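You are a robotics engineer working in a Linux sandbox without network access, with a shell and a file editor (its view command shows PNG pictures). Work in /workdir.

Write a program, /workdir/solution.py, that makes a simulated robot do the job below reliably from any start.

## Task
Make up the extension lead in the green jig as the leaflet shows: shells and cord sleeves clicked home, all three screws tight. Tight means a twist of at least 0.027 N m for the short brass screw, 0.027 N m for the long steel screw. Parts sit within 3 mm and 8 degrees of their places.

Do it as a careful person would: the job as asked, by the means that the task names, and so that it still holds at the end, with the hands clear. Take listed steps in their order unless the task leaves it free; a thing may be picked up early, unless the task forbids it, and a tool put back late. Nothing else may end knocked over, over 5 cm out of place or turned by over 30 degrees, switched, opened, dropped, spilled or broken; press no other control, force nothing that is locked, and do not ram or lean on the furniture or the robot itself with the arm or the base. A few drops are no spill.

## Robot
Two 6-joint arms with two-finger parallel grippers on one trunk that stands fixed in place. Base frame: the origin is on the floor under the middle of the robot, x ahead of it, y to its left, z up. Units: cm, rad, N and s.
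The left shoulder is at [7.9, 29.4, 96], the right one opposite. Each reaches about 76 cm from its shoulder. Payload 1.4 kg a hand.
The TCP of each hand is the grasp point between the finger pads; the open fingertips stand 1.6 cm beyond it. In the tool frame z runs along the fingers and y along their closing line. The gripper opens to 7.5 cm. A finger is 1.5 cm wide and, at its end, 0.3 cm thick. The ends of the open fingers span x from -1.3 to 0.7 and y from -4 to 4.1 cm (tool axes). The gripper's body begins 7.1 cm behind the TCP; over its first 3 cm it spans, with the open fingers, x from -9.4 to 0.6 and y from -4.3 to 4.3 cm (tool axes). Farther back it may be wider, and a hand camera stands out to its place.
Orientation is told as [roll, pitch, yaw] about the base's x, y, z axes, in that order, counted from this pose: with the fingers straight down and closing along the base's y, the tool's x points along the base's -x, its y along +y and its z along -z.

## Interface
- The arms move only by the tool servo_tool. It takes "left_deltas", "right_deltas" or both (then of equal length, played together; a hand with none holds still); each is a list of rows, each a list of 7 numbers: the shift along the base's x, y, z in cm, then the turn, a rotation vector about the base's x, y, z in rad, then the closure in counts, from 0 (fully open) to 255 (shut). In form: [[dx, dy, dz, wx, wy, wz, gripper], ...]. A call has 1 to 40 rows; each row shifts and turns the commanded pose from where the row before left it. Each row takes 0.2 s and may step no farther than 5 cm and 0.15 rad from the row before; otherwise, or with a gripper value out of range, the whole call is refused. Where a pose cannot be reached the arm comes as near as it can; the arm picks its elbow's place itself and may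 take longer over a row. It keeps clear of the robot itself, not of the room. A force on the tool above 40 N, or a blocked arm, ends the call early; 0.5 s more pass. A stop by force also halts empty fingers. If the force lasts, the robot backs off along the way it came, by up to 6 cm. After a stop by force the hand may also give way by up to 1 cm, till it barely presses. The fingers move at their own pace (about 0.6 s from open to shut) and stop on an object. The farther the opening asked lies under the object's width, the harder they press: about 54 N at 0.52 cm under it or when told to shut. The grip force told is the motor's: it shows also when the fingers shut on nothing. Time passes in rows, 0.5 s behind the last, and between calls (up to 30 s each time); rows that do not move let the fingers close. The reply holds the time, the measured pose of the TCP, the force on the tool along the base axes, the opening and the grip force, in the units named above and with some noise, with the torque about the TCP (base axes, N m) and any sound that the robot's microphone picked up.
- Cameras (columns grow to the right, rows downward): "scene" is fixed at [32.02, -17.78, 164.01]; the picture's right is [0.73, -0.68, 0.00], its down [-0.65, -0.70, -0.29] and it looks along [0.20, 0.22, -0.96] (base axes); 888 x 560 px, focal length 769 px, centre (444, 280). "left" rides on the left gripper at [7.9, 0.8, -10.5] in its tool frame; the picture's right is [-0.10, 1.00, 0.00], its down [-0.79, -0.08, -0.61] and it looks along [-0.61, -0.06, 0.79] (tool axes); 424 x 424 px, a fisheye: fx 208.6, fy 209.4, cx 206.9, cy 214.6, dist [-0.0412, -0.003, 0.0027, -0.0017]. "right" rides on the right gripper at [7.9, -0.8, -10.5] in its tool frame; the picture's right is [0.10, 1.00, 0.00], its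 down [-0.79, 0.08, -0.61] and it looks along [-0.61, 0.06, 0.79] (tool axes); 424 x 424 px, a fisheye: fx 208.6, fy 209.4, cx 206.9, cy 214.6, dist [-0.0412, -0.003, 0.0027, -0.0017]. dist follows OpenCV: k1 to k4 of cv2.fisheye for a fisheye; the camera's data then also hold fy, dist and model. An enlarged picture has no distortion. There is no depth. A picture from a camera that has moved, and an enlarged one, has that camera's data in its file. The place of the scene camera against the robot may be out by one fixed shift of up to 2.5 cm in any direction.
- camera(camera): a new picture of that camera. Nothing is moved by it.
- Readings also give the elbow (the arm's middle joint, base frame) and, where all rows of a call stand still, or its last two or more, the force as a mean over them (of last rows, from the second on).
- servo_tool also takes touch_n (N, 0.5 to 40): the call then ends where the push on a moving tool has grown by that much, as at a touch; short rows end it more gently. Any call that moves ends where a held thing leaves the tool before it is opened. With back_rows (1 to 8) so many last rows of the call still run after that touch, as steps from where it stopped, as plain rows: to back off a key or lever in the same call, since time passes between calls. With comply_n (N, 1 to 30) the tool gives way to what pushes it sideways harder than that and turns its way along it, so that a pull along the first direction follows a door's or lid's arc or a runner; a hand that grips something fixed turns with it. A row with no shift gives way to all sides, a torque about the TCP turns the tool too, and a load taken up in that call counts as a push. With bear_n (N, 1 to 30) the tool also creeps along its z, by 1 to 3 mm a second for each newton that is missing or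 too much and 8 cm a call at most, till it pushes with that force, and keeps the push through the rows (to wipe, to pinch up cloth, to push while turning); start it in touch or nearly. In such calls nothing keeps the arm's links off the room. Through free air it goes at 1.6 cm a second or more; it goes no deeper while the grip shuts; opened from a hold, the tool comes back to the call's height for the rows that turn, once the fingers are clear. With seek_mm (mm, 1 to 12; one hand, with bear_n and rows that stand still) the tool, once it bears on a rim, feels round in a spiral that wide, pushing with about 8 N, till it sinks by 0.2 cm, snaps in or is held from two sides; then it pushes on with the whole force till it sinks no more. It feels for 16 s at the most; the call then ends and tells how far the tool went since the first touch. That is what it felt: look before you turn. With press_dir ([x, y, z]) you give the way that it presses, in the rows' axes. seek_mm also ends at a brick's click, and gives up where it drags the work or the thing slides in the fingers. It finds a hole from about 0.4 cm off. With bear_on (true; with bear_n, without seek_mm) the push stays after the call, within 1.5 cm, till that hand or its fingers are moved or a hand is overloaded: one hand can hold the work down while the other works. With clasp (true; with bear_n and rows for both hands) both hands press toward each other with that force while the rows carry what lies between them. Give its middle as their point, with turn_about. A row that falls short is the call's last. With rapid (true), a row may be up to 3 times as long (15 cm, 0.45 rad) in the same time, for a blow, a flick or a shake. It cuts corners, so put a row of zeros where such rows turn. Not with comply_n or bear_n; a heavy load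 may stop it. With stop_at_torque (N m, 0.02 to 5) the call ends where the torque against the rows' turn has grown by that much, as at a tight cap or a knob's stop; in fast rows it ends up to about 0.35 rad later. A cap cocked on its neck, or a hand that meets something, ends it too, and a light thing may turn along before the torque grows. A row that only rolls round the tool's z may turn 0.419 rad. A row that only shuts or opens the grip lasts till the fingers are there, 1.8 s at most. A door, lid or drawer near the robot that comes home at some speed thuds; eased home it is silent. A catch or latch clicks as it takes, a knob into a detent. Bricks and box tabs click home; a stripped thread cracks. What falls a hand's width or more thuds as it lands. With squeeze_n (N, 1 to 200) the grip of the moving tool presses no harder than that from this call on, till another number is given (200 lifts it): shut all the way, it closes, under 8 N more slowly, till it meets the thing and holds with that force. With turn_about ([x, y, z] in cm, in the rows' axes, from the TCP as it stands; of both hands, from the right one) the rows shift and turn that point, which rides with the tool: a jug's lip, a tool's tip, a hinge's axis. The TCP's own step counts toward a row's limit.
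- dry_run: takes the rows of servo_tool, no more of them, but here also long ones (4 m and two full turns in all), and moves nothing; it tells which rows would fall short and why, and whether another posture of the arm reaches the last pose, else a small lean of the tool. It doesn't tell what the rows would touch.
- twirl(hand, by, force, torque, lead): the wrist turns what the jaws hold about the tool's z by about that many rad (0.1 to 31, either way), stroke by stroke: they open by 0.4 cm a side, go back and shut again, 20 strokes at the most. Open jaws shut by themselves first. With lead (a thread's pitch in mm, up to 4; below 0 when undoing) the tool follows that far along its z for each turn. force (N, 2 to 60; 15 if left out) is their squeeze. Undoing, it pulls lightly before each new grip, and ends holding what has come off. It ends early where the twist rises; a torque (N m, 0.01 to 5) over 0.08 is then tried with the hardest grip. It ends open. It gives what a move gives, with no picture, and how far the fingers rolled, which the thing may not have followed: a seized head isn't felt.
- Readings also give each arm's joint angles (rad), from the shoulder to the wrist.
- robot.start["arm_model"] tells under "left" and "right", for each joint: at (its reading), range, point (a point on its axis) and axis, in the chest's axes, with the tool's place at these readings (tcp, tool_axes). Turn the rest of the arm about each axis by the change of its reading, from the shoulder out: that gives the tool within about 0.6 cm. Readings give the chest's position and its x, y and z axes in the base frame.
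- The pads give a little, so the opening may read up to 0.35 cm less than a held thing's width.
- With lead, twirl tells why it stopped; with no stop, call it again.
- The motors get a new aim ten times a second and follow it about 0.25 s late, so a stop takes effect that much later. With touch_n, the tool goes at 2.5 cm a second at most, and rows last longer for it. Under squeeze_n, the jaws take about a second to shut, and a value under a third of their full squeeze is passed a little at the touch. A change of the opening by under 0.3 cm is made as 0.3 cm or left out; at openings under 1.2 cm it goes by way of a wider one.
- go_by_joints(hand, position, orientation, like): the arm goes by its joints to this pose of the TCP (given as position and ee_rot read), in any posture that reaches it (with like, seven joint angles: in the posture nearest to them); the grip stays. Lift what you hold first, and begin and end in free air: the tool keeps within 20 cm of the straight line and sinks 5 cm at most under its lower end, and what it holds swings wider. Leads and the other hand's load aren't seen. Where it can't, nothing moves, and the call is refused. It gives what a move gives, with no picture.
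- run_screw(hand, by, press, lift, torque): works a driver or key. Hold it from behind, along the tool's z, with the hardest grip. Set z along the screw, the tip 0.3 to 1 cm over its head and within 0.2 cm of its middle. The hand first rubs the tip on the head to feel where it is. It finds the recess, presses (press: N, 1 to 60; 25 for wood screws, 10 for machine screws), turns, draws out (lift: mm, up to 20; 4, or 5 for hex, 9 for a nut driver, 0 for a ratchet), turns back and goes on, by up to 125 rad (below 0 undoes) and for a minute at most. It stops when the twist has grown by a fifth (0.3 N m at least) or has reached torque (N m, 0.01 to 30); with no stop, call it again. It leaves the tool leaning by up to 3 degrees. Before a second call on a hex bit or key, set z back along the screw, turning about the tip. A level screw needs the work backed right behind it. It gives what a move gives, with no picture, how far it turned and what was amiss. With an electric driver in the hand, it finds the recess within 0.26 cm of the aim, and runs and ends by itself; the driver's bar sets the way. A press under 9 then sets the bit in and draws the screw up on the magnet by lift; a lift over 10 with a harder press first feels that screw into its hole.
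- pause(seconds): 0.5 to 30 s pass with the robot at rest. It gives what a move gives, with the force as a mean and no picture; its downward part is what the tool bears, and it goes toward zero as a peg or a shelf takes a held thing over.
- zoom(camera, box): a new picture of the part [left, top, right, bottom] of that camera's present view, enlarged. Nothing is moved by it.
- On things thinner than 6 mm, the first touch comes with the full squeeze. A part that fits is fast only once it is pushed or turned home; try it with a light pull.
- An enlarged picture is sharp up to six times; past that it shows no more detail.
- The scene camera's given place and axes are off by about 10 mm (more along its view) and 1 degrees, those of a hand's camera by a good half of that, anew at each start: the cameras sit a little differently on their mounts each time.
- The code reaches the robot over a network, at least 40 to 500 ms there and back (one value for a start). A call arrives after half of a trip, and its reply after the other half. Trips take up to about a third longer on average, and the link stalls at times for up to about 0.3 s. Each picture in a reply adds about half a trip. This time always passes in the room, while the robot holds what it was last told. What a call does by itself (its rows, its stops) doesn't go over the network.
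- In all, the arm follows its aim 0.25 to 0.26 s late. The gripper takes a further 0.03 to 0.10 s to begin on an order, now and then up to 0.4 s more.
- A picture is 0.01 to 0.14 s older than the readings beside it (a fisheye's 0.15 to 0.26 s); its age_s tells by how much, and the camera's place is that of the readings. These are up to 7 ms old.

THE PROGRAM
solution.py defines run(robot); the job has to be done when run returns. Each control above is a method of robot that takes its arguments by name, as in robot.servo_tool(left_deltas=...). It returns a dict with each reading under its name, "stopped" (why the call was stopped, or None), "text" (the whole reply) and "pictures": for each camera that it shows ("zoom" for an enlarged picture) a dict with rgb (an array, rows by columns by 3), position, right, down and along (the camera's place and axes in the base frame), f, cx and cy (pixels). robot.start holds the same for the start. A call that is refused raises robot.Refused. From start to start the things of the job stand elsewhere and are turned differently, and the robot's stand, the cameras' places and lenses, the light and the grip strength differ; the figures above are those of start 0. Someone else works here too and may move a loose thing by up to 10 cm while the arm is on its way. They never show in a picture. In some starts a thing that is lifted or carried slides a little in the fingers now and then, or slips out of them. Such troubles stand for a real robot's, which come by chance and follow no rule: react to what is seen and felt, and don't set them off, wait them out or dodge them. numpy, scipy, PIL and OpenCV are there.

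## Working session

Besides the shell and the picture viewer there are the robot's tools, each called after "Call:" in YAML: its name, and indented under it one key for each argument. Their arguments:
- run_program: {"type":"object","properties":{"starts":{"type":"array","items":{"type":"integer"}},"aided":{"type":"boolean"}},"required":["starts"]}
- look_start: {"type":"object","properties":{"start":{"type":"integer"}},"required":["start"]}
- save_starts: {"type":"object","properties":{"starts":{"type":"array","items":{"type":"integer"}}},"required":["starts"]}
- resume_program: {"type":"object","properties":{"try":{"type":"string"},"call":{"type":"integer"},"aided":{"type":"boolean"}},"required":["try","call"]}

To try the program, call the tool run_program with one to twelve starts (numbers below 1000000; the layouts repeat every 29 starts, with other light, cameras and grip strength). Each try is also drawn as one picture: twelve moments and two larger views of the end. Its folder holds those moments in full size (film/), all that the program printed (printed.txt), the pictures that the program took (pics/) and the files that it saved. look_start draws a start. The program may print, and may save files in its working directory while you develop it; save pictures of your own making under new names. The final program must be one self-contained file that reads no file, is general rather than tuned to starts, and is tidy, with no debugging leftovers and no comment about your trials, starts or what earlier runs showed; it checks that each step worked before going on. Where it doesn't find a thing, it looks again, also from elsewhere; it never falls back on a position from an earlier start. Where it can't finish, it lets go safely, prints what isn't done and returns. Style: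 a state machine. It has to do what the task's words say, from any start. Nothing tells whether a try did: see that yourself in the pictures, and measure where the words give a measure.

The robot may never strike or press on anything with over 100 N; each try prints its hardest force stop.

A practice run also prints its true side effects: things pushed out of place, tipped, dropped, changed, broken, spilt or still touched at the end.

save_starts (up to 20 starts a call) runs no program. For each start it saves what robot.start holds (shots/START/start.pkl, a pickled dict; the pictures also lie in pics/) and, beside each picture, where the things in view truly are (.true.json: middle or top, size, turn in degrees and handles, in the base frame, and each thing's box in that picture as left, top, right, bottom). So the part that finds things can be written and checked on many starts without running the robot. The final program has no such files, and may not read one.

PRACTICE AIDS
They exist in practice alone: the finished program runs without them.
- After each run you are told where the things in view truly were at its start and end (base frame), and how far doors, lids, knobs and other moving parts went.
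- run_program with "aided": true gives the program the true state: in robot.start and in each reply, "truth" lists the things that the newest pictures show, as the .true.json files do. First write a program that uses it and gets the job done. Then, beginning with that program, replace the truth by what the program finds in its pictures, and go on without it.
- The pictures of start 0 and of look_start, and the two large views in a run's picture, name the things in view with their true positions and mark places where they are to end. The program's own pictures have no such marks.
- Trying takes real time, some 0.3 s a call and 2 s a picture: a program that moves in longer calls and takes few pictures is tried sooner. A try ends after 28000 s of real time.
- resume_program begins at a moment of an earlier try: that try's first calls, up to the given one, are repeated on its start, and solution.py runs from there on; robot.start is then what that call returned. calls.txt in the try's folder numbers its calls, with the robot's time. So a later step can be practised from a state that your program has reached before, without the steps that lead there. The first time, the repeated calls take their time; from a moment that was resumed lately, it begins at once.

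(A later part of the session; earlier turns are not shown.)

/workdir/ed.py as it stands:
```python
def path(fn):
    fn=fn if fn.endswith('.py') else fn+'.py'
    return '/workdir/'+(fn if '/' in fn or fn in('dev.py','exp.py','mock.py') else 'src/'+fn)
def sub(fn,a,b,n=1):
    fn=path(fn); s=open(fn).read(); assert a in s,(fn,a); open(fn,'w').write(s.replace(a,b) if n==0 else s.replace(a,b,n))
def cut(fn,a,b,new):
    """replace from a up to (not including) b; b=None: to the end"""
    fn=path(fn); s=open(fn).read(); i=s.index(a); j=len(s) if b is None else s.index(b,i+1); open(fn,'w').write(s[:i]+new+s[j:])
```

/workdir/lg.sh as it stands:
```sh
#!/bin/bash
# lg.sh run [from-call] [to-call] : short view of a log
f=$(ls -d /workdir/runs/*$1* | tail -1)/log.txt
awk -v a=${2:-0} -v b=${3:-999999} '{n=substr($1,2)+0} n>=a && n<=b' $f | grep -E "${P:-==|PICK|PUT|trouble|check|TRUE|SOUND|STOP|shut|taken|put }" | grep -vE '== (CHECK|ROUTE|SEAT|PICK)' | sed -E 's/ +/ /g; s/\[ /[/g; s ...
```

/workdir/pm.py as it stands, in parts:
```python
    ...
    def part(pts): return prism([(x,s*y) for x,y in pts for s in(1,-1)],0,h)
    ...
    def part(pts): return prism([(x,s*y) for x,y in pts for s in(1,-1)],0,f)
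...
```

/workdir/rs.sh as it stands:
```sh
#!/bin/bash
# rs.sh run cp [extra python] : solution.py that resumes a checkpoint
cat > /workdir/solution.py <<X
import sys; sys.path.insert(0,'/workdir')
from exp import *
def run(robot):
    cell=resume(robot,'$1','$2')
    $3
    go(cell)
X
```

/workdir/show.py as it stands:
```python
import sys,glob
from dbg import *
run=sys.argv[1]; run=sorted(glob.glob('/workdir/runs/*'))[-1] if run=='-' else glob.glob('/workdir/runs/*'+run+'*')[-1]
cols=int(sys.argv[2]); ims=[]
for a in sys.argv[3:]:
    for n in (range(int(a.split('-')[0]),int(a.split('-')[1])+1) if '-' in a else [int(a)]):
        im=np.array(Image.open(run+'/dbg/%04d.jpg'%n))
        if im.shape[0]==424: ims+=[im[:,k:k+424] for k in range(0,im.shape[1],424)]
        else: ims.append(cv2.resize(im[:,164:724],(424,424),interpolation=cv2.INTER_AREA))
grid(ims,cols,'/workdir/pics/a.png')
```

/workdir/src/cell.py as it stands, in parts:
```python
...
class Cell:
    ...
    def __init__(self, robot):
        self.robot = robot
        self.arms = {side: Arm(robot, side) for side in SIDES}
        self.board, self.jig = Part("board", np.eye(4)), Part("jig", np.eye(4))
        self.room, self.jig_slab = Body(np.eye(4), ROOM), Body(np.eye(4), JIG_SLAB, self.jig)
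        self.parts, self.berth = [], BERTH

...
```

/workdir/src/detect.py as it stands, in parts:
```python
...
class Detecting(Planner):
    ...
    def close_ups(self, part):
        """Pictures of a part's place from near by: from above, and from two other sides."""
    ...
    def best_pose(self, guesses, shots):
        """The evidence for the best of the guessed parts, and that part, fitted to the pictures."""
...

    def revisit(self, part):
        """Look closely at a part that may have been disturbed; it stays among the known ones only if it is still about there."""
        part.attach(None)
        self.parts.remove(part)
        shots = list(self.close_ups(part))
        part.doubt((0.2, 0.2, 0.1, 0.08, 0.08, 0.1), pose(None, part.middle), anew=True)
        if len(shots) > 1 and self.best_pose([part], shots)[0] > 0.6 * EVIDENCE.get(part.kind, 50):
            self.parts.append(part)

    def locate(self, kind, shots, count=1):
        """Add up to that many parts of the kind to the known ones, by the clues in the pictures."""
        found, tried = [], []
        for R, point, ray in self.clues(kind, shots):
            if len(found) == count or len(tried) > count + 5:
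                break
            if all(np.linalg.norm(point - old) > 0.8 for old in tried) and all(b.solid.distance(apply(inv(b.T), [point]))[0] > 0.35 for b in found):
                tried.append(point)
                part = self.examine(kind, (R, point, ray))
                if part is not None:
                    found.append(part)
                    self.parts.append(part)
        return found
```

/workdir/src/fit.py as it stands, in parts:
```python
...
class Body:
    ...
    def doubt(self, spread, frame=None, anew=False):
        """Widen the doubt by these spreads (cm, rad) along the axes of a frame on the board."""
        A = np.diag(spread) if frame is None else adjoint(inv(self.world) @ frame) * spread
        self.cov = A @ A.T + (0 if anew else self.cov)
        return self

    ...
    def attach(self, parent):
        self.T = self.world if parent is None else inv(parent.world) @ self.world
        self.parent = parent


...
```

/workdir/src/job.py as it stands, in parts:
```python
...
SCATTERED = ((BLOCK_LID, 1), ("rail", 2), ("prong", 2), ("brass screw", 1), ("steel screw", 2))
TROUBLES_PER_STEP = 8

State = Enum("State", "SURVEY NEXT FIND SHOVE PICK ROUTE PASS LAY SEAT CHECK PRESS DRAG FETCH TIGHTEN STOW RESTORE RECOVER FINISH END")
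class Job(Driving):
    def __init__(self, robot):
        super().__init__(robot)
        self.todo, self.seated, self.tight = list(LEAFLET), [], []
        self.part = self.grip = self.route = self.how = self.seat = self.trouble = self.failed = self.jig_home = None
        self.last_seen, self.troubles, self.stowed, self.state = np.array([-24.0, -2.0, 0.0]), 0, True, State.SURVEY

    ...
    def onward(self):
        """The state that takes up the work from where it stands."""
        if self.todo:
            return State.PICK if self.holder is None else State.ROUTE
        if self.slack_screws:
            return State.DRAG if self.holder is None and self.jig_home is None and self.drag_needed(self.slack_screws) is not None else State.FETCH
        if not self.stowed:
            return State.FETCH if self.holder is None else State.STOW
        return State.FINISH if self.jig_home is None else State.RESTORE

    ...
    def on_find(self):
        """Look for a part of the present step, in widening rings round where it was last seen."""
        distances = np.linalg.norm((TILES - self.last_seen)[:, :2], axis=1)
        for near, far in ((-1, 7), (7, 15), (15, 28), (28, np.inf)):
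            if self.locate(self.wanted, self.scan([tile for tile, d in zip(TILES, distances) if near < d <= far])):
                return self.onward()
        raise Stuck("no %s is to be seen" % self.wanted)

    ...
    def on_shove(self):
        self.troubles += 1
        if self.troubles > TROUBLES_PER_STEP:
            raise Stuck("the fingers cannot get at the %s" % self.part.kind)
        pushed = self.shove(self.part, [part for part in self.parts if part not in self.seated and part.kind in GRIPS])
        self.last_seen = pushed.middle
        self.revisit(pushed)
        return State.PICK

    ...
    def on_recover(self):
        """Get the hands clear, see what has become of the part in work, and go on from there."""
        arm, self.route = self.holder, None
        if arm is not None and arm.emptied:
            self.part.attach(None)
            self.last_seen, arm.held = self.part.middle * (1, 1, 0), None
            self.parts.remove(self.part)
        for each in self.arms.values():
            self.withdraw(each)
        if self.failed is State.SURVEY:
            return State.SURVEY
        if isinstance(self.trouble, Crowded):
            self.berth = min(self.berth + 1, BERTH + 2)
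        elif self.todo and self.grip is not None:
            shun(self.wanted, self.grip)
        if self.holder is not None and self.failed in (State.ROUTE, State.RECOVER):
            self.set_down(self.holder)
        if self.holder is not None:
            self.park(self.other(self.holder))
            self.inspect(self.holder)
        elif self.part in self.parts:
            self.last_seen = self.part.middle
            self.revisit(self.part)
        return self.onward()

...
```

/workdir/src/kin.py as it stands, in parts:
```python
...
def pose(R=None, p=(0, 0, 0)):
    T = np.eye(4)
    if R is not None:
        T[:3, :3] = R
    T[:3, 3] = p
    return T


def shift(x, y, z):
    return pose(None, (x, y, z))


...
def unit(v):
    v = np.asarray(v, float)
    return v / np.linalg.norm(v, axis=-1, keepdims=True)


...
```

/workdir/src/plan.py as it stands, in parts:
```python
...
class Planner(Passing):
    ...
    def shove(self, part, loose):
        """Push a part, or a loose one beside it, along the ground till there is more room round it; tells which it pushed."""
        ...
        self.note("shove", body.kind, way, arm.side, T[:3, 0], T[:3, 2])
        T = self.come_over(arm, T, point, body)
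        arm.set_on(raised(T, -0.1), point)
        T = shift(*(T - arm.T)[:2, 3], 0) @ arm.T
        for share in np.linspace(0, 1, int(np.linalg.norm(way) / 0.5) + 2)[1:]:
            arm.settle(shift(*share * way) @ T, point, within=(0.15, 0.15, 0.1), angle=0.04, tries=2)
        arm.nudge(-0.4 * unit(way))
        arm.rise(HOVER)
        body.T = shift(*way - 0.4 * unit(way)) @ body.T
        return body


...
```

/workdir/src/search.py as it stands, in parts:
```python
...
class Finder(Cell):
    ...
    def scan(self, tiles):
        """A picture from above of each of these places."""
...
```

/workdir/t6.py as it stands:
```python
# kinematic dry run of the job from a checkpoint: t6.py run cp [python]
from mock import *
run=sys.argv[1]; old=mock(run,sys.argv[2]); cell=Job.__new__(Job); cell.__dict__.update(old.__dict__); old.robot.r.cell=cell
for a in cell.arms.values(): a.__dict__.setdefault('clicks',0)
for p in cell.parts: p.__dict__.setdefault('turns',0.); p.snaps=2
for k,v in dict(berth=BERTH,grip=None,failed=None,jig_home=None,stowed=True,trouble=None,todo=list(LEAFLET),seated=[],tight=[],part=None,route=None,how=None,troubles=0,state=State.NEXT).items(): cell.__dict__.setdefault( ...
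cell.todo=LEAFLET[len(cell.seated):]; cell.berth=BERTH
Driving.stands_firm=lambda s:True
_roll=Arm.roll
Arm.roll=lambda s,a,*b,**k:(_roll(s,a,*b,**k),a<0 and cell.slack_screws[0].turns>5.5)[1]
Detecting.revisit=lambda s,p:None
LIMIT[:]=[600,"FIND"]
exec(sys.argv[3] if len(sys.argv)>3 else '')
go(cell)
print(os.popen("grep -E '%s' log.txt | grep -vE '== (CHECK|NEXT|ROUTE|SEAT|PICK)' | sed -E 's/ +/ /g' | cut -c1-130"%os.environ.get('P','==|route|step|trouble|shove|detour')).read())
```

Call:
resume_program:
  try: "059_start0"
  call: 1039
  aided: true

```text
start 0: the program ran to its end; ended at 2600 s after 229 calls; force stops 0; side effects: none; picture: runs/060_start0/film.png
truly, at the start (base frame, cm): brass prong middle [51.5, 6.3, 73.3], turned 98.0 degrees; brass contact rail middle [49.3, 27.2, 72.2], turned 156.0 degrees; brass prong middle [46.6, 7.3, 73.3], turned 139.0 degrees; brass contact rail middle [48.4, 12.8, 73.5], turned 2.0 degrees; white lower shell middle [60.8, 4.5, 74.0], turned -90.0 degrees; cream lower shell middle [61.0, 13.5, 74.0], turned -90.0 degrees; white upper shell middle [54.6, 4.5, 74.0], turned -90.0 degrees; cream upper shell middle [54.3, 13.5, 73.6], turned -90.0 degrees; white cord sleeve middle [57.0, -21.1, 74.0], turned -90.0 degrees; black cord sleeve middle [51.2, -21.6, 74.0], turned -90.0 degrees; long steel screw middle [55.1, 21.5, 73.2], turned 63.0 degrees; long steel screw middle [42.3, 21.3, 72.2], turned 157.0 degrees; yellow flat screwdriver middle [60.1, 21.8, 79.7], turned -90.0 degrees; green jig middle [53.8, -7.0, 74.4], turned -90.0 degrees; lead work board middle [53.8, -10.0, 74.6], turned -90.0 degrees; short grey cord middle [53.8, -34.6, 73.3]
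truly, at the end (base frame, cm): brass prong middle [55.9, -7.1, 75.0], turned -92.0 degrees; brass contact rail middle [52.0, -6.6, 75.2], turned -91.0 degrees; brass prong middle [57.7, -7.1, 75.0], turned -91.0 degrees; brass contact rail middle [50.1, -6.6, 75.2], turned -90.0 degrees; white lower shell middle [56.8, -9.3, 74.8], turned -90.0 degrees; cream lower shell middle [51.0, -7.1, 74.9], turned -90.0 degrees; white upper shell middle [56.8, -9.3, 75.5], turned -90.0 degrees; cream upper shell middle [51.0, -7.1, 75.9], turned -91.0 degrees; white cord sleeve middle [56.8, -10.7, 75.2], turned -92.0 degrees; black cord sleeve middle [51.0, -11.9, 75.3], turned -86.0 degrees; short brass screw middle [51.7, 20.8, 73.2], turned -14.0 degrees; yellow flat screwdriver middle [60.5, 21.6, 79.7], turned -90.0 degrees; orange tester screwdriver middle [68.0, 25.1, 72.6], turned -12.0 degrees; white plug middle [72.2, 22.9, 74.0], turned 161.0 degrees; white plug middle [72.8, 19.1, 73.3], turned -151.0 degrees; white plug middle [74.7, 15.0, 73.7], turned 85.0 degrees
```

```bash
cd /workdir; P='==|trouble|check|TRUE|SOUND|STOP|shut|taken|put |pressed|shove|detour' W=130 ./lg.sh 060 | head -90
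```

```text
[1056] shut [0.014 -0.004 0.085 0.006 0.002 0.001] 0.47 0.54 18.6
[1063] == LAY steel screw real 282 cpu 32
[1065] detour right 0.062 3 [1.5 26.147] [1.5 5.602]
[1083] put (array([0.045, -0.036, -0.004]), array([-0.001, -0.002, -0. ])) [0.699 -0.603 0.092]
[1108] shut [0.022 -0.032 0.051 0.001 -0. 0.003] 0.17 0.29 18.6
[1112] detour right 0.094 3 [1.5 5.164] [1.5 5.649]
[1116] == PASS steel screw real 390 cpu 77
[1140] taken [-0.052 -0.049 0.011 -0.002 0.001 -0.002] 0.47 0.54 17.0
[1176] put (array([0.012, 0.15 , 0.049]), array([0.011, 0.003, -0.001])) [-0.212 -0.814 0.68 ]
[1180] TRUE [-1.9 -2.5 2.9 -66. 0. ] est [-1.91 -2.54 2.69]
[1180] check steel screw [-0.041 -0.016 -0.211 0.004 -0.019 -0.004]
[1180] == NEXT brass screw real 489 cpu 111
[1180] TRUE [-1.9 -2.5 2.9 -66. 0. ] est [-1.91 -2.54 2.69]
[1180] == SHOVE brass screw real 489 cpu 111
[1180] shove brass screw [-0.107 -1.747 0. ] left [-0.976 0.06 -0.208] [0.208 -0.013 -0.978]
[1225] == SHOVE brass screw real 535 cpu 122
[1225] shove brass screw [1.568 -4.165 0. ] left [-0.915 -0.345 -0.208] [0.195 0.073 -0.978]
[1226] detour left 0.0 3 [1.5 35.741] [0.73 43.045]
[1268] == FIND brass screw real 583 cpu 132
```

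```bash
cd /workdir; P='look|examined' W=170 ./lg.sh 060 1180 1268; awk '($1>=1192 && $1<=1210)' runs/060_start0/trace.txt | sed -E 's/ +/ /g' | cut -d'|' -f1,2,4,6; ls runs/060_start0/dbg | tail -12 | tr '\n' ' '
```

```text
[1180] look #21 r 0.67/0.58 u2=27 jig:0.51/1236(41) cream_upper:0.77/2324(135) steel_screw:0.46/184(10) f:0.46/75(4) f:0.66/254(23) | s:-0.04,-0.02,-0.21,0.2,-1.1,-0.2 c:
[1185] look #22 l 0.59 u2=7 brass_screw:0.55/207(15) | b:-0.00,-0.09,0.02,-0.5,0.3,1.9 h:-0.08,-0.08,0.09,0.2,-0.0,0.1
[1193] look #23 l 0.52 u2=4 brass_screw:0.44/200(9) | b:-0.02,-0.01,-0.00,-0.0,-0.1,1.0 h:0.06,-0.03,0.08,0.1,0.1,-0.0
[1216] look #24 l 0.63 u2=4 | h:0.03,0.01,-0.02,-0.1,-0.0,-0.4
[1220] look #25 l 0.69 u2=4 | h:0.01,-0.03,-0.02,0.1,0.1,-0.3
[1224] look #26 l 0.62 u2=10 | h:-0.10,0.00,0.02,-0.1,0.2,-0.4
[1225] examined #27 l 0.30/0.60/0.64 u2=33 brass_screw:0.50/877(48) | b:0.14,0.45,-0.76,-20.1,0.9,0.9 [34]
[1229] look #28 l 0.55 u2=6 brass_screw:0.51/292(16) | b:0.03,-0.14,0.02,-0.0,1.9,0.0 h:-0.03,-0.08,-0.00,0.1,0.1,-0.1
[1232] look #29 l 0.52 u2=1 brass_screw:0.51/299(17) | b:-0.03,-0.02,-0.02,0.0,0.1,-0.2 h:0.03,-0.00,0.02,-0.0,0.1,-0.1
[1259] look #30 l 0.74 u2=6 | h:0.06,0.02,0.01,-0.1,-0.1,-0.5
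[1263] look #31 l 0.73 u2=2 | h:0.03,-0.03,-0.01,0.0,0.1,-0.2
[1267] look #32 l 0.60 u2=9 jig:0.52/224(14) | h:-0.03,0.01,-0.02,0.1,-0.1,-0.4
[1268] examined #33 l 0.07/0.06/0.06 u2=15 brass_screw:0.06/412(-20) | b:-0.32,-0.32,-0.03,6.7,-4.5,0.7 [-25]
1192 l n3 cmd 0.05 0.23 0.31 | got 0.00 0.26 0.34 | F 0.9 5.3 -0.5 | at -26.87 0.45 0.74 w0.00 
1194 l n3 cmd -0.03 0.03 -0.30 | got -0.11 0.06 -0.05 | F 0.1 1.1 -0.2 | at -26.88 0.46 0.58 w0.00 
1195 l n3 cmd 0.04 -0.02 -0.30 | got -0.06 0.06 -0.21 | F 0.3 -3.0 0.3 | at -26.93 0.53 0.39 w0.00 
1196 l n2 cmd 0.08 -0.06 -0.04 | got 0.13 -0.01 -0.01 | F -0.3 0.1 0.3 | at -26.81 0.52 0.39 w0.00 
1197 l n3 cmd 0.00 -0.05 -0.30 | got -0.02 -0.02 -0.20 | F -0.1 0.6 0.1 | at -26.82 0.51 0.20 w0.00 
1198 l n3 cmd 0.01 -0.05 -0.23 | got 0.03 -0.05 -0.04 | F -1.3 -1.1 1.5 | at -26.79 0.47 0.17 w0.00 
1199 l n3 cmd -0.01 -0.02 -0.29 | got 0.01 0.00 -0.00 | F 0.1 -1.3 2.4 | at -26.78 0.47 0.18 w0.00 
1200 l n3 cmd -0.01 -0.02 -0.30 | got -0.01 0.00 -0.05 | F 0.4 -0.7 3.8 | at -26.79 0.47 0.13 w0.00 
1201 l n3 cmd -0.01 -0.02 -0.30 | got -0.12 -0.01 -0.02 | F -0.7 -5.4 3.7 | at -26.92 0.46 0.11 w0.00 
1202 l n3 cmd 0.07 -0.02 -0.19 | got 0.15 -0.01 0.02 | F -0.5 -2.7 5.4 | at -26.77 0.46 0.14 w0.00 
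1203 l n3 cmd -0.03 -0.02 -0.30 | got -0.04 0.01 0.00 | F -0.1 0.0 6.5 | at -26.80 0.48 0.14 w0.00 
1204 l n5 cmd 0.00 -0.00 1.51 | got -0.13 0.04 0.11 | F 0.5 2.9 0.2 | at -26.93 0.52 0.26 w0.00 
1205 l n3 cmd 0.09 -0.46 -0.00 | got 0.17 -0.06 -0.08 | F 0.6 2.3 0.8 | at -26.76 0.46 0.18 w0.00 
1206 l n3 cmd -0.06 -0.41 0.07 | got -0.01 -0.51 0.03 | F -0.2 -0.6 0.8 | at -26.77 -0.04 0.21 w0.00 
1207 l n3 cmd -0.07 -0.34 0.04 | got -0.02 -0.16 -0.01 | F 0.2 2.1 1.7 | at -26.79 -0.20 0.21 w0.00 
1208 l n2 cmd -0.05 -0.15 0.03 | got -0.03 -0.20 -0.02 | F 0.3 0.8 0.5 | at -26.82 -0.40 0.19 w0.00 
1209 l n3 cmd -0.06 -0.42 0.06 | got -0.05 -0.32 0.07 | F 0.2 3.0 1.0 | at -26.87 -0.72 0.26 w0.00 
1210 l n3 cmd -0.03 -0.52 -0.01 | got 0.01 -0.43 -0.05 | F 0.8 1.2 0.8 | at -26.87 -1.14 0.23 w0.00 
0028.jpg 0028.pkl 0029.jpg 0029.pkl 0030.jpg 0030.pkl 0031.jpg 0031.pkl 0032.jpg 0032.pkl 0033.jpg 0033.pkl 
```

```bash
cd /workdir; python3 show.py 060 4 22 23 27 28 29 33
```

```text
(no output)
```

View /workdir/pics/a.png

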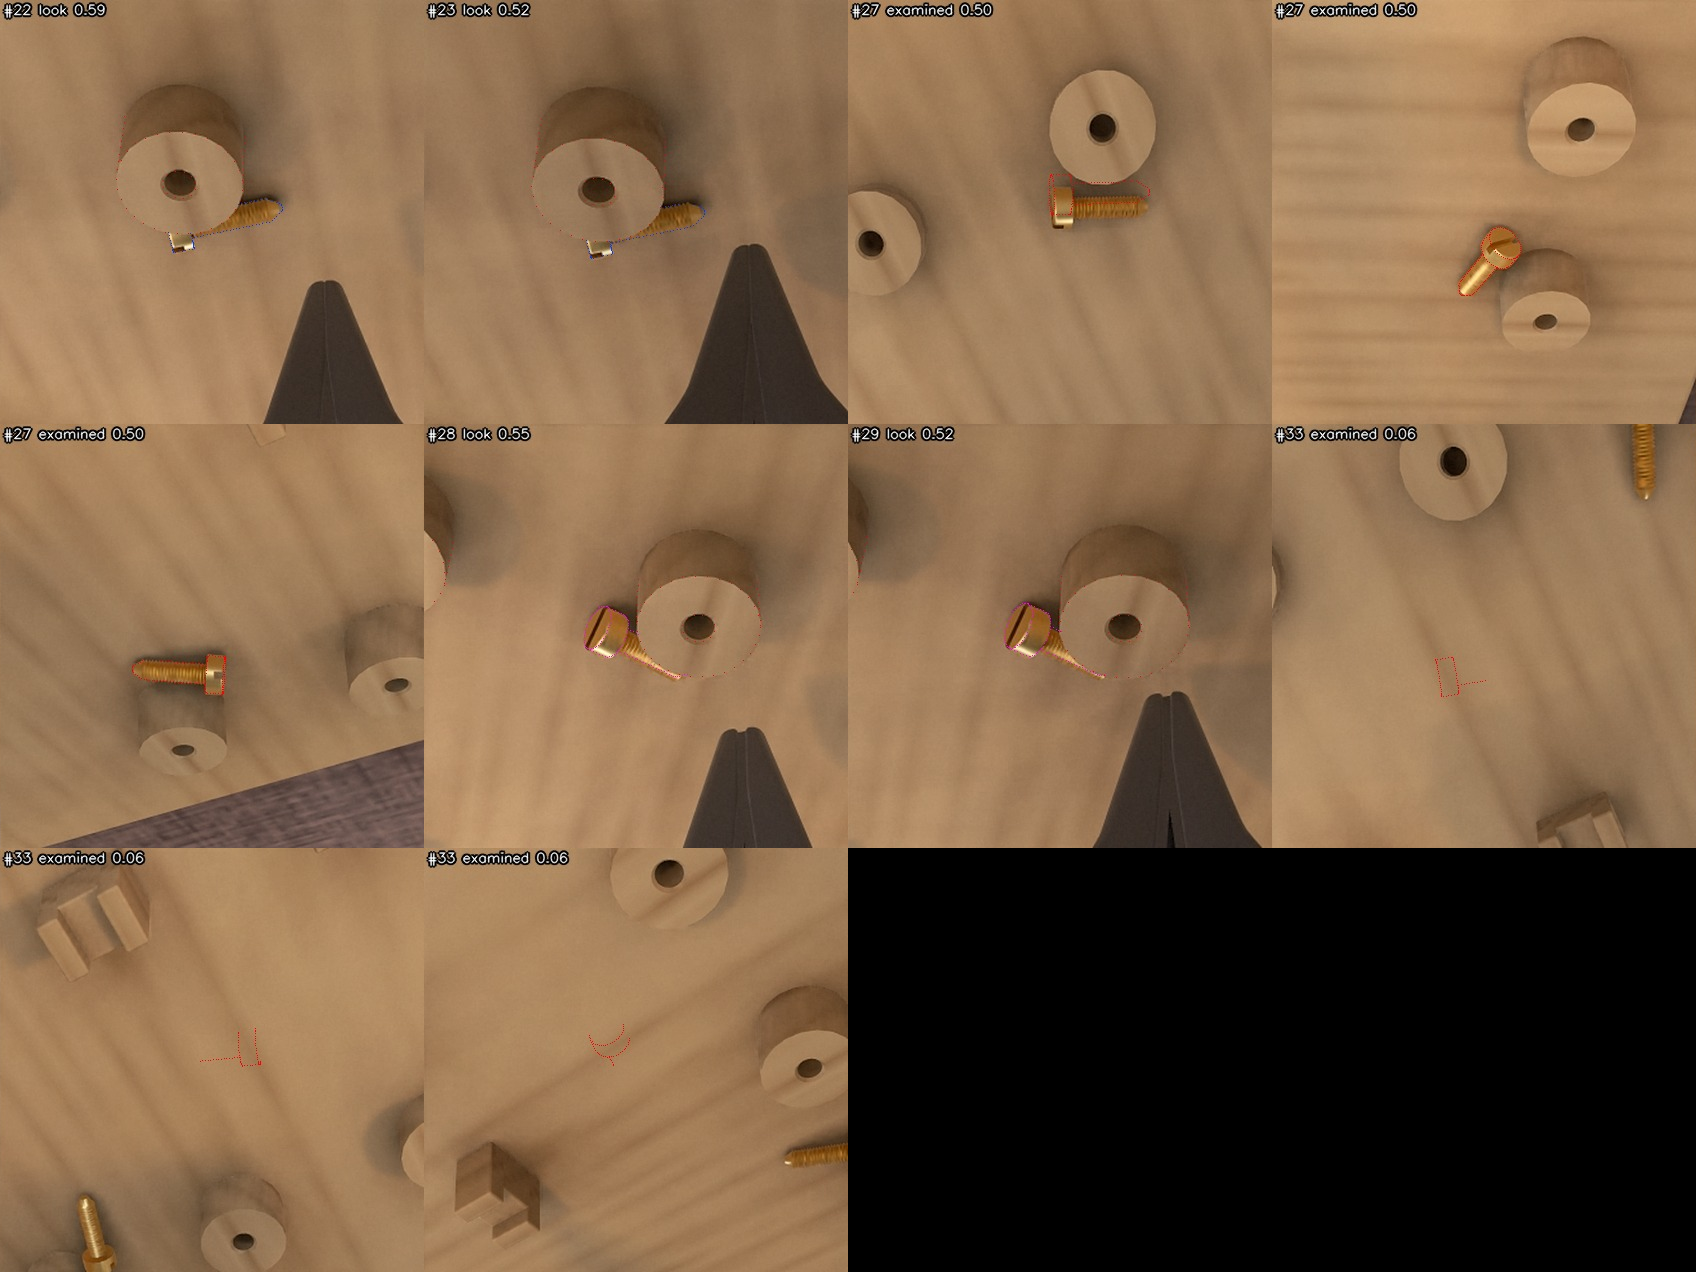

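```bash
cd /workdir; python3 - <<'X'
from ed import *
cut('detect','    def revisit(self','    def locate(','''    def seek(self, part):
        """Forget a part that has been moved, and look for it round the place where it was thought to be."""
        part.attach(None)
        self.parts.remove(part)
        self.last_seen[part.kind] = part.middle * (1, 1, 0)
        self.locate(part.kind, self.scan([self.last_seen[part.kind]]))

    def revisit(self, part):
        """Look closely at a part that may have been disturbed, and seek it if it is not about where it was."""
        part.attach(None)
        self.parts.remove(part)
        shots, before = list(self.close_ups(part)), part.T
        part.doubt((0.2, 0.2, 0.1, 0.08, 0.08, 0.1), pose(None, part.middle), anew=True)
        found = len(shots) > 1 and self.best_pose([part], shots)[0] > 0.6 * EVIDENCE.get(part.kind, 50)
        self.parts.append(part)
        if not found:
            part.T = before
            self.seek(part)

''')
sub('cell','self.parts, self.berth = [], BERTH','self.parts, self.last_seen, self.berth = [], {}, BERTH')
sub('job','self.last_seen, self.troubles, self.stowed, self.state = np.array([-24.0, -2.0, 0.0]), 0, True, State.SURVEY','self.troubles, self.stowed, self.state = 0, True, State.SURVEY')
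sub('job','(TILES - self.last_seen)[:, :2]','(TILES - self.last_seen.get(self.wanted, SCATTER))[:, :2]')
sub('job','TROUBLES_PER_STEP = 8','SCATTER, TROUBLES_PER_STEP = np.array([-24.0, -2.0, 0.0]), 8')
cut('job','        pushed = self.shove(','        return State.PICK','''        self.seek(self.shove(self.part, [part for part in self.parts if part not in self.seated and part.kind in GRIPS]))
''')
cut('job','''            self.part.attach(None)
            self.last_seen, arm.held''','        for each in','''            self.part.attach(None)
            arm.held = None
''')
sub('job','''        elif self.part in self.parts:
            self.last_seen = self.part.middle
            self.revisit(self.part)''','''        elif self.part in self.parts:
            self.seek(self.part) if dropped else self.revisit(self.part)''')
sub('job','''        if arm is not None and arm.emptied:
''','''        dropped = arm is not None and arm.emptied
        if dropped:
''')
sub('plan','body.T = shift(*way - 0.4 * unit(way)) @ body.T','body.T = shift(*way / 2) @ body.T')
sub('exp.py',"    for p in cell.parts: p.__dict__","    if not isinstance(getattr(cell,'last_seen',0),dict): cell.last_seen={}\n    for p in cell.parts: p.__dict__")
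sub('./t6.py',"Detecting.revisit=lambda s,p:None","Detecting.revisit=Detecting.seek=lambda s,p:None")
X
sed -n '/def on_recover/,/return self.onward/p' src/job.py; ./rs.sh 060_start0 1268 "LIMIT[:]=[1500]; cell.last_seen['brass screw']=np.array([-27.,-3,0]); cell.troubles=0"
```

```text
    def on_recover(self):
        """Get the hands clear, see what has become of the part in work, and go on from there."""
        arm, self.route = self.holder, None
        dropped = arm is not None and arm.emptied
        if dropped:
            self.part.attach(None)
            arm.held = None
        for each in self.arms.values():
            self.withdraw(each)
        if self.failed is State.SURVEY:
            return State.SURVEY
        if isinstance(self.trouble, Crowded):
            self.berth = min(self.berth + 1, BERTH + 2)
        elif self.todo and self.grip is not None:
            shun(self.wanted, self.grip)
        if self.holder is not None and self.failed in (State.ROUTE, State.RECOVER):
            self.set_down(self.holder)
        if self.holder is not None:
            self.park(self.other(self.holder))
            self.inspect(self.holder)
        elif self.part in self.parts:
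            self.seek(self.part) if dropped else self.revisit(self.part)
        return self.onward()
```

Call:
resume_program:
  try: "060_start0"
  call: 1268
  aided: true

```text
start 0: the program ran to its end; ended at 5326 s after 1202 calls; force stops 0; side effects: el driver is still touched; picture: runs/061_start0/film.png
truly, at the start (base frame, cm): brass prong middle [51.5, 6.3, 73.3], turned 98.0 degrees; brass contact rail middle [49.3, 27.2, 72.2], turned 156.0 degrees; brass prong middle [46.6, 7.3, 73.3], turned 139.0 degrees; brass contact rail middle [48.4, 12.8, 73.5], turned 2.0 degrees; white lower shell middle [60.8, 4.5, 74.0], turned -90.0 degrees; cream lower shell middle [61.0, 13.5, 74.0], turned -90.0 degrees; white upper shell middle [54.6, 4.5, 74.0], turned -90.0 degrees; cream upper shell middle [54.3, 13.5, 73.6], turned -90.0 degrees; white cord sleeve middle [57.0, -21.1, 74.0], turned -90.0 degrees; black cord sleeve middle [51.2, -21.6, 74.0], turned -90.0 degrees; long steel screw middle [55.1, 21.5, 73.2], turned 63.0 degrees; long steel screw middle [42.3, 21.3, 72.2], turned 157.0 degrees; yellow flat screwdriver middle [60.1, 21.8, 79.7], turned -90.0 degrees; green jig middle [53.8, -7.0, 74.4], turned -90.0 degrees; lead work board middle [53.8, -10.0, 74.6], turned -90.0 degrees; short grey cord middle [53.8, -34.6, 73.3]
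truly, at the end (base frame, cm): brass prong middle [53.5, -8.4, 75.0], turned -94.0 degrees; brass prong middle [55.4, -8.5, 75.0], turned -93.0 degrees; white lower shell middle [54.4, -10.7, 74.8], turned -92.0 degrees; cream lower shell middle [48.7, -8.3, 74.9], turned -92.0 degrees; white upper shell middle [54.4, -10.7, 75.5], turned -92.0 degrees; cream upper shell middle [48.7, -8.3, 75.9], turned -92.0 degrees; white cord sleeve middle [54.3, -12.0, 75.2], turned -93.0 degrees; black cord sleeve middle [48.5, -13.1, 75.3], turned -88.0 degrees; short brass screw middle [54.4, -10.2, 75.6], turned 136.0 degrees; long steel screw middle [48.6, -9.2, 75.6], turned -9.0 degrees; long steel screw middle [48.7, -6.4, 75.9], turned -157.0 degrees; yellow flat screwdriver middle [48.5, -9.1, 84.0], turned -70.0 degrees; green jig middle [51.3, -8.4, 74.4], turned -92.0 degrees; lead work board middle [53.5, -10.1, 74.6], turned -91.0 degrees; short grey cord middle [52.4, -25.5, 73.6]; extension lead leaflet middle [77.5, -10.8, 84.4], turned -90.0 degrees
```

```bash
cd /workdir; P='==|trouble|check|TRUE|SOUND|STOP|shut|taken|put |pressed|shove|detour|found|landed|stroke' W=130 ./lg.sh 061 | head -90
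```

```text
[1268] == FIND brass screw real 188 cpu 3
[1284] found brass screw 20.741 0.877 [-28.534 -1.899 0.349 -0.013 -1.455 -0.517]
[1284] == SHOVE brass screw real 209 cpu 12
[1284] shove brass screw [1.659 -0.557 0. ] left [0.927 -0.312 -0.208] [-0.197 0.066 -0.978]
[1319] detour left 0.056 3 [1.007 39.789] [1.5 41.301]
[1334] found brass screw 16.137 0.609 [-28.52 -1.757 0.289 -0.399 -1.392 -0.085]
[1334] == SHOVE brass screw real 261 cpu 28
[1334] shove brass screw [1.655 -0.569 0. ] left [0.925 -0.318 -0.208] [-0.197 0.068 -0.978]
[1360] detour left 0.0 3 [1.062 39.616] [1.5 41.301]
[1375] found brass screw 20.161 0.872 [-28.374 -1.884 0.289 -0.156 -1.437 -0.164]
[1398] shut [0.018 0.078 0.018 -0.007 0.003 -0.001] 0.17 0.29 18.5
[1407] == PASS brass screw real 345 cpu 56
[1432] taken [-0.031 -0.029 -0.013 0.001 -0. 0. ] 0.5 0.54 18.8
[1483] put (array([-0.08 , 0.119, -0.401]), array([0.008, 0.003, 0.001])) [-0.18 2.192 0.45 ]
[1488] TRUE [1.8 3.3 2.6 -133. 0. ] est [1.69 3.27 2.59]
[1488] check brass screw [-0.015 -0.059 0.038 -0.006 -0.008 0.006]
[1488] == NEXT real 459 cpu 100
[1488] TRUE [1.8 3.3 2.6 -133. 0. ] est [1.69 3.27 2.59]
[1488] == DRAG real 459 cpu 100
[1502] shut [0.016 -0.25 0.252 0. 0.003 -0. ] 4.55 4.6 54.0
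[1513] == NEXT real 498 cpu 116
[1513] == FETCH real 498 cpu 116
[1514] detour left 0.263 3 [1.5 11.365] [1.091 31.17 ]
[1526] shut [0.061 -0.013 -0.066 0.002 0.002 0. ] 1.9 1.9 26.4
[1547] taken [-0.006 0.007 -0.074 -0.003 -0. -0.004] 1.57 1.66 54.0
[1549] == TIGHTEN real 594 cpu 169
[1568] landed [0.001 -0.112 -0.124] [-0.818 -0.348 2.387]
[1569] stroke 0.619 -1.942 [0.125 -0.11 -0.129] [0.173 0.094 4.505] [-0.032 -0.17 0.006]
[1582] landed [-0.088 0.029 -0.121] [0.165 -0.227 5.397]
[1583] stroke 1.239 -1.951 [0.075 -0.302 -0.299] [0.963 -1.781 3.066] [-0.032 -0.18 0.006]
[1596] landed [-0.053 0.026 -0.139] [-0.729 0.191 5.101]
[1597] stroke 1.86 -1.945 [0.096 -0.324 -0.163] [0.869 -1.373 2.775] [-0.021 -0.159 -0.034]
[1609] landed [-0.013 -0.092 -0.132] [0.084 0.038 2.702]
[1610] stroke 2.48 -1.951 [0.108 -0.174 -0.163] [0.37 -0.404 4.394] [-0.052 -0.189 -0.035]
[1629] landed [-0.033 -0.092 -0.118] [-0.327 -0.962 2.877]
[1630] stroke 3.102 -1.945 [0.079 -0.154 -0.143] [1.047 -2.994 3.64 ] [-0.022 -0.189 -0.034]
[1651] landed [-0.099 -0.067 -0.116] [0.172 -0.201 4.398]
[1652] stroke 3.722 -1.95 [0.06 -0.297 -0.282] [0.955 -2.866 2.442] [0.019 -0.13 0.007]
[1664] landed [0.07 0.005 -0.099] [-0.321 1.078 5.624]
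[1665] stroke 4.341 -1.943 [0.1 -0.159 -0.146] [0.956 -1.135 5.582] [-0.052 -0.239 -0.026]
[1680] landed [-0.017 -0.057 -0.129] [-0.716 0.523 3.808]
[1681] stroke 4.962 -1.953 [-0.017 -0.192 -0.158] [0.656 -2.089 3.659] [-0.022 -0.149 -0.023]
[1699] landed [-0.033 -0.024 -0.148] [-0.033 -0.699 4.486]
[1701] stroke 5.582 -1.947 [0.126 -0.199 -0.178] [2.054 -1.727 4.675] [-0.012 -0.179 -0.054]
[1712] landed [-0.036 -0.06 -0.112] [0.257 -1.409 4.772]
[1714] stroke 6.202 -1.946 [0.098 0.081 -0.156] [-0.026 0.096 4.703] [0.007 -0.24 -0.015]
[1734] landed [-0.113 0.012 -0.091] [-1.302 2.883 5.957]
[1736] stroke 6.822 -1.945 [0.158 0.163 -0.175] [1.843 -2.535 5.156] [0.017 -0.3 -0.027]
[1750] landed [-0.061 -0.018 -0.099] [0.467 -0.893 3.984]
[1752] stroke 7.44 -1.944 [0.178 0.059 -0.143] [1.174 -0.395 3.699] [-0.032 -0.21 0.005]
[1769] landed [0.01 -0.135 -0.128] [0.276 -0.187 3.799]
[1771] stroke 8.06 -1.943 [0.246 0.101 -0.132] [-2.308 1.052 3.31 ] [-0.042 -0.169 -0.034]
[1782] landed [-0.023 -0.032 -0.08 ] [-0.528 -0.289 4.292]
[1784] stroke 8.678 -1.942 [0.129 0.008 -0.149] [0.676 -0.671 2.89 ] [-0.002 -0.18 -0.004]
[1802] landed [0.049 -0.183 -0.155] [2.529 -5.566 1.694]
[1804] stroke 9.295 -1.939 [0.092 -0.056 -0.136] [-0.021 -0.846 2.082] [-0.002 -0.16 -0.014]
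[1818] landed [0.025 -0.175 -0.112] [-1.018 1.099 5.119]
[1820] stroke 9.914 -1.946 [0.098 0.003 -0.087] [-1.592 3.311 4.864] [-0.064 -0.34 0.012]
[1836] landed [0.073 -0.101 -0.115] [-0.415 1.586 5.433]
[1838] stroke 10.532 -1.945 [0.028 -0.067 -0.145] [0.585 0.71 3.82 ] [-0.043 -0.22 0.015]
[1863] landed [-0.088 -0.005 -0.107] [-1.209 1.519 4.327]
[1865] stroke 11.15 -1.943 [-0.012 -0.019 -0.151] [0.781 0.308 3.812] [0.018 -0.2 -0.014]
[1888] landed [0.04 -0.054 -0.144] [-0.511 0.927 3.618]
[1890] stroke 11.769 -1.94 [-0.048 0.021 -0.19 ] [1.354 -2.293 3.559] [-0.062 -0.2 0.025]
[1907] landed [0.052 -0.107 -0.146] [1.076 -0.673 2.793]
[1909] stroke 12.386 -1.938 [-0.044 -0.104 -0.182] [1.645 -3.385 3.037] [-0.002 -0.201 0.036]
[1921] landed [-0.039 -0.133 -0.125] [0.576 0.583 5.118]
[1923] stroke 13.003 -1.938 [-0.082 -0.094 -0.208] [2.735 -4.006 3.431] [0.018 -0.191 0.026]
[1935] landed [0.005 0.017 -0.114] [-1.51 1.423 4.322]
[1937] stroke 13.621 -1.938 [-0.096 -0.048 -0.187] [0.186 1.776 5.641] [-0.003 -0.27 0.014]
[1956] landed [0.062 -0.046 -0.093] [-1.781 3.548 3.366]
[1958] stroke 14.238 -1.935 [-0.14 -0.075 -0.172] [0.876 -0.19 3.702] [-0.062 -0.189 -0.004]
[1973] landed [0.059 -0.044 -0.141] [0.283 0.61 4.016]
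[1975] stroke 14.853 -1.933 [-0.155 -0.015 -0.158] [0.185 1.003 4.424] [-0.073 -0.23 0.015]
[1990] landed [0.027 -0.08 -0.146] [1.918 -3.959 6.328]
[1992] stroke 15.47 -1.931 [-0.706 0.367 -0.168] [0.054 -0.063 7.501] [-0.023 -0.31 0.003]
[2005] landed [0.043 -0.146 -0.121] [-0.429 -1.345 2.269]
[2007] stroke 16.085 -1.936 [-0.17 -0.09 -0.162] [0.596 0.27 1.11 ] [-0.011 -0.079 -0.022]
[2010] trouble the steel screw does not come tight
[2010] == RECOVER real 1174 cpu 244
[2018] == FETCH real 1193 cpu 253
[2018] == TIGHTEN real 1193 cpu 253
[2033] landed [-0.075 0.045 -0.147] [-0.633 -0.396 4.789]
[2035] stroke 16.706 -1.938 [-0.601 0.031 -0.152] [-0.122 1.078 5.724] [-0.012 -0.199 -0.024]
[2047] landed [0.026 -0.198 -0.127] [-0.031 -0.588 4.088]
[2059] landed [-0.088 -0.042 -0.108] [0.371 -0.49 3.993]
[2061] stroke 17.323 -1.934 [-0.578 -0.013 -0.167] [-0.135 -0.599 4.687] [0.018 -0.21 -0.014]
[2077] landed [0.095 -0.066 -0.158] [0.075 0.007 4.302]
[2079] stroke 17.942 -1.939 [-0.295 -0.307 -0.194] [2.349 -2.991 2.951] [0.009 -0.081 0.018]
[2094] landed [-0.109 0.049 -0.158] [0.264 -0.608 4.89 ]
```

```bash
cd /workdir; wc -l src/*.py
```

```text
   302 src/arm.py
   360 src/cell.py
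   281 src/detect.py
   161 src/driving.py
   422 src/fit.py
    87 src/grips.py
    39 src/hand.py
   232 src/handling.py
   256 src/job.py
   138 src/kin.py
   171 src/parts.py
   130 src/passing.py
   237 src/plan.py
    69 src/search.py
  2885 total
```

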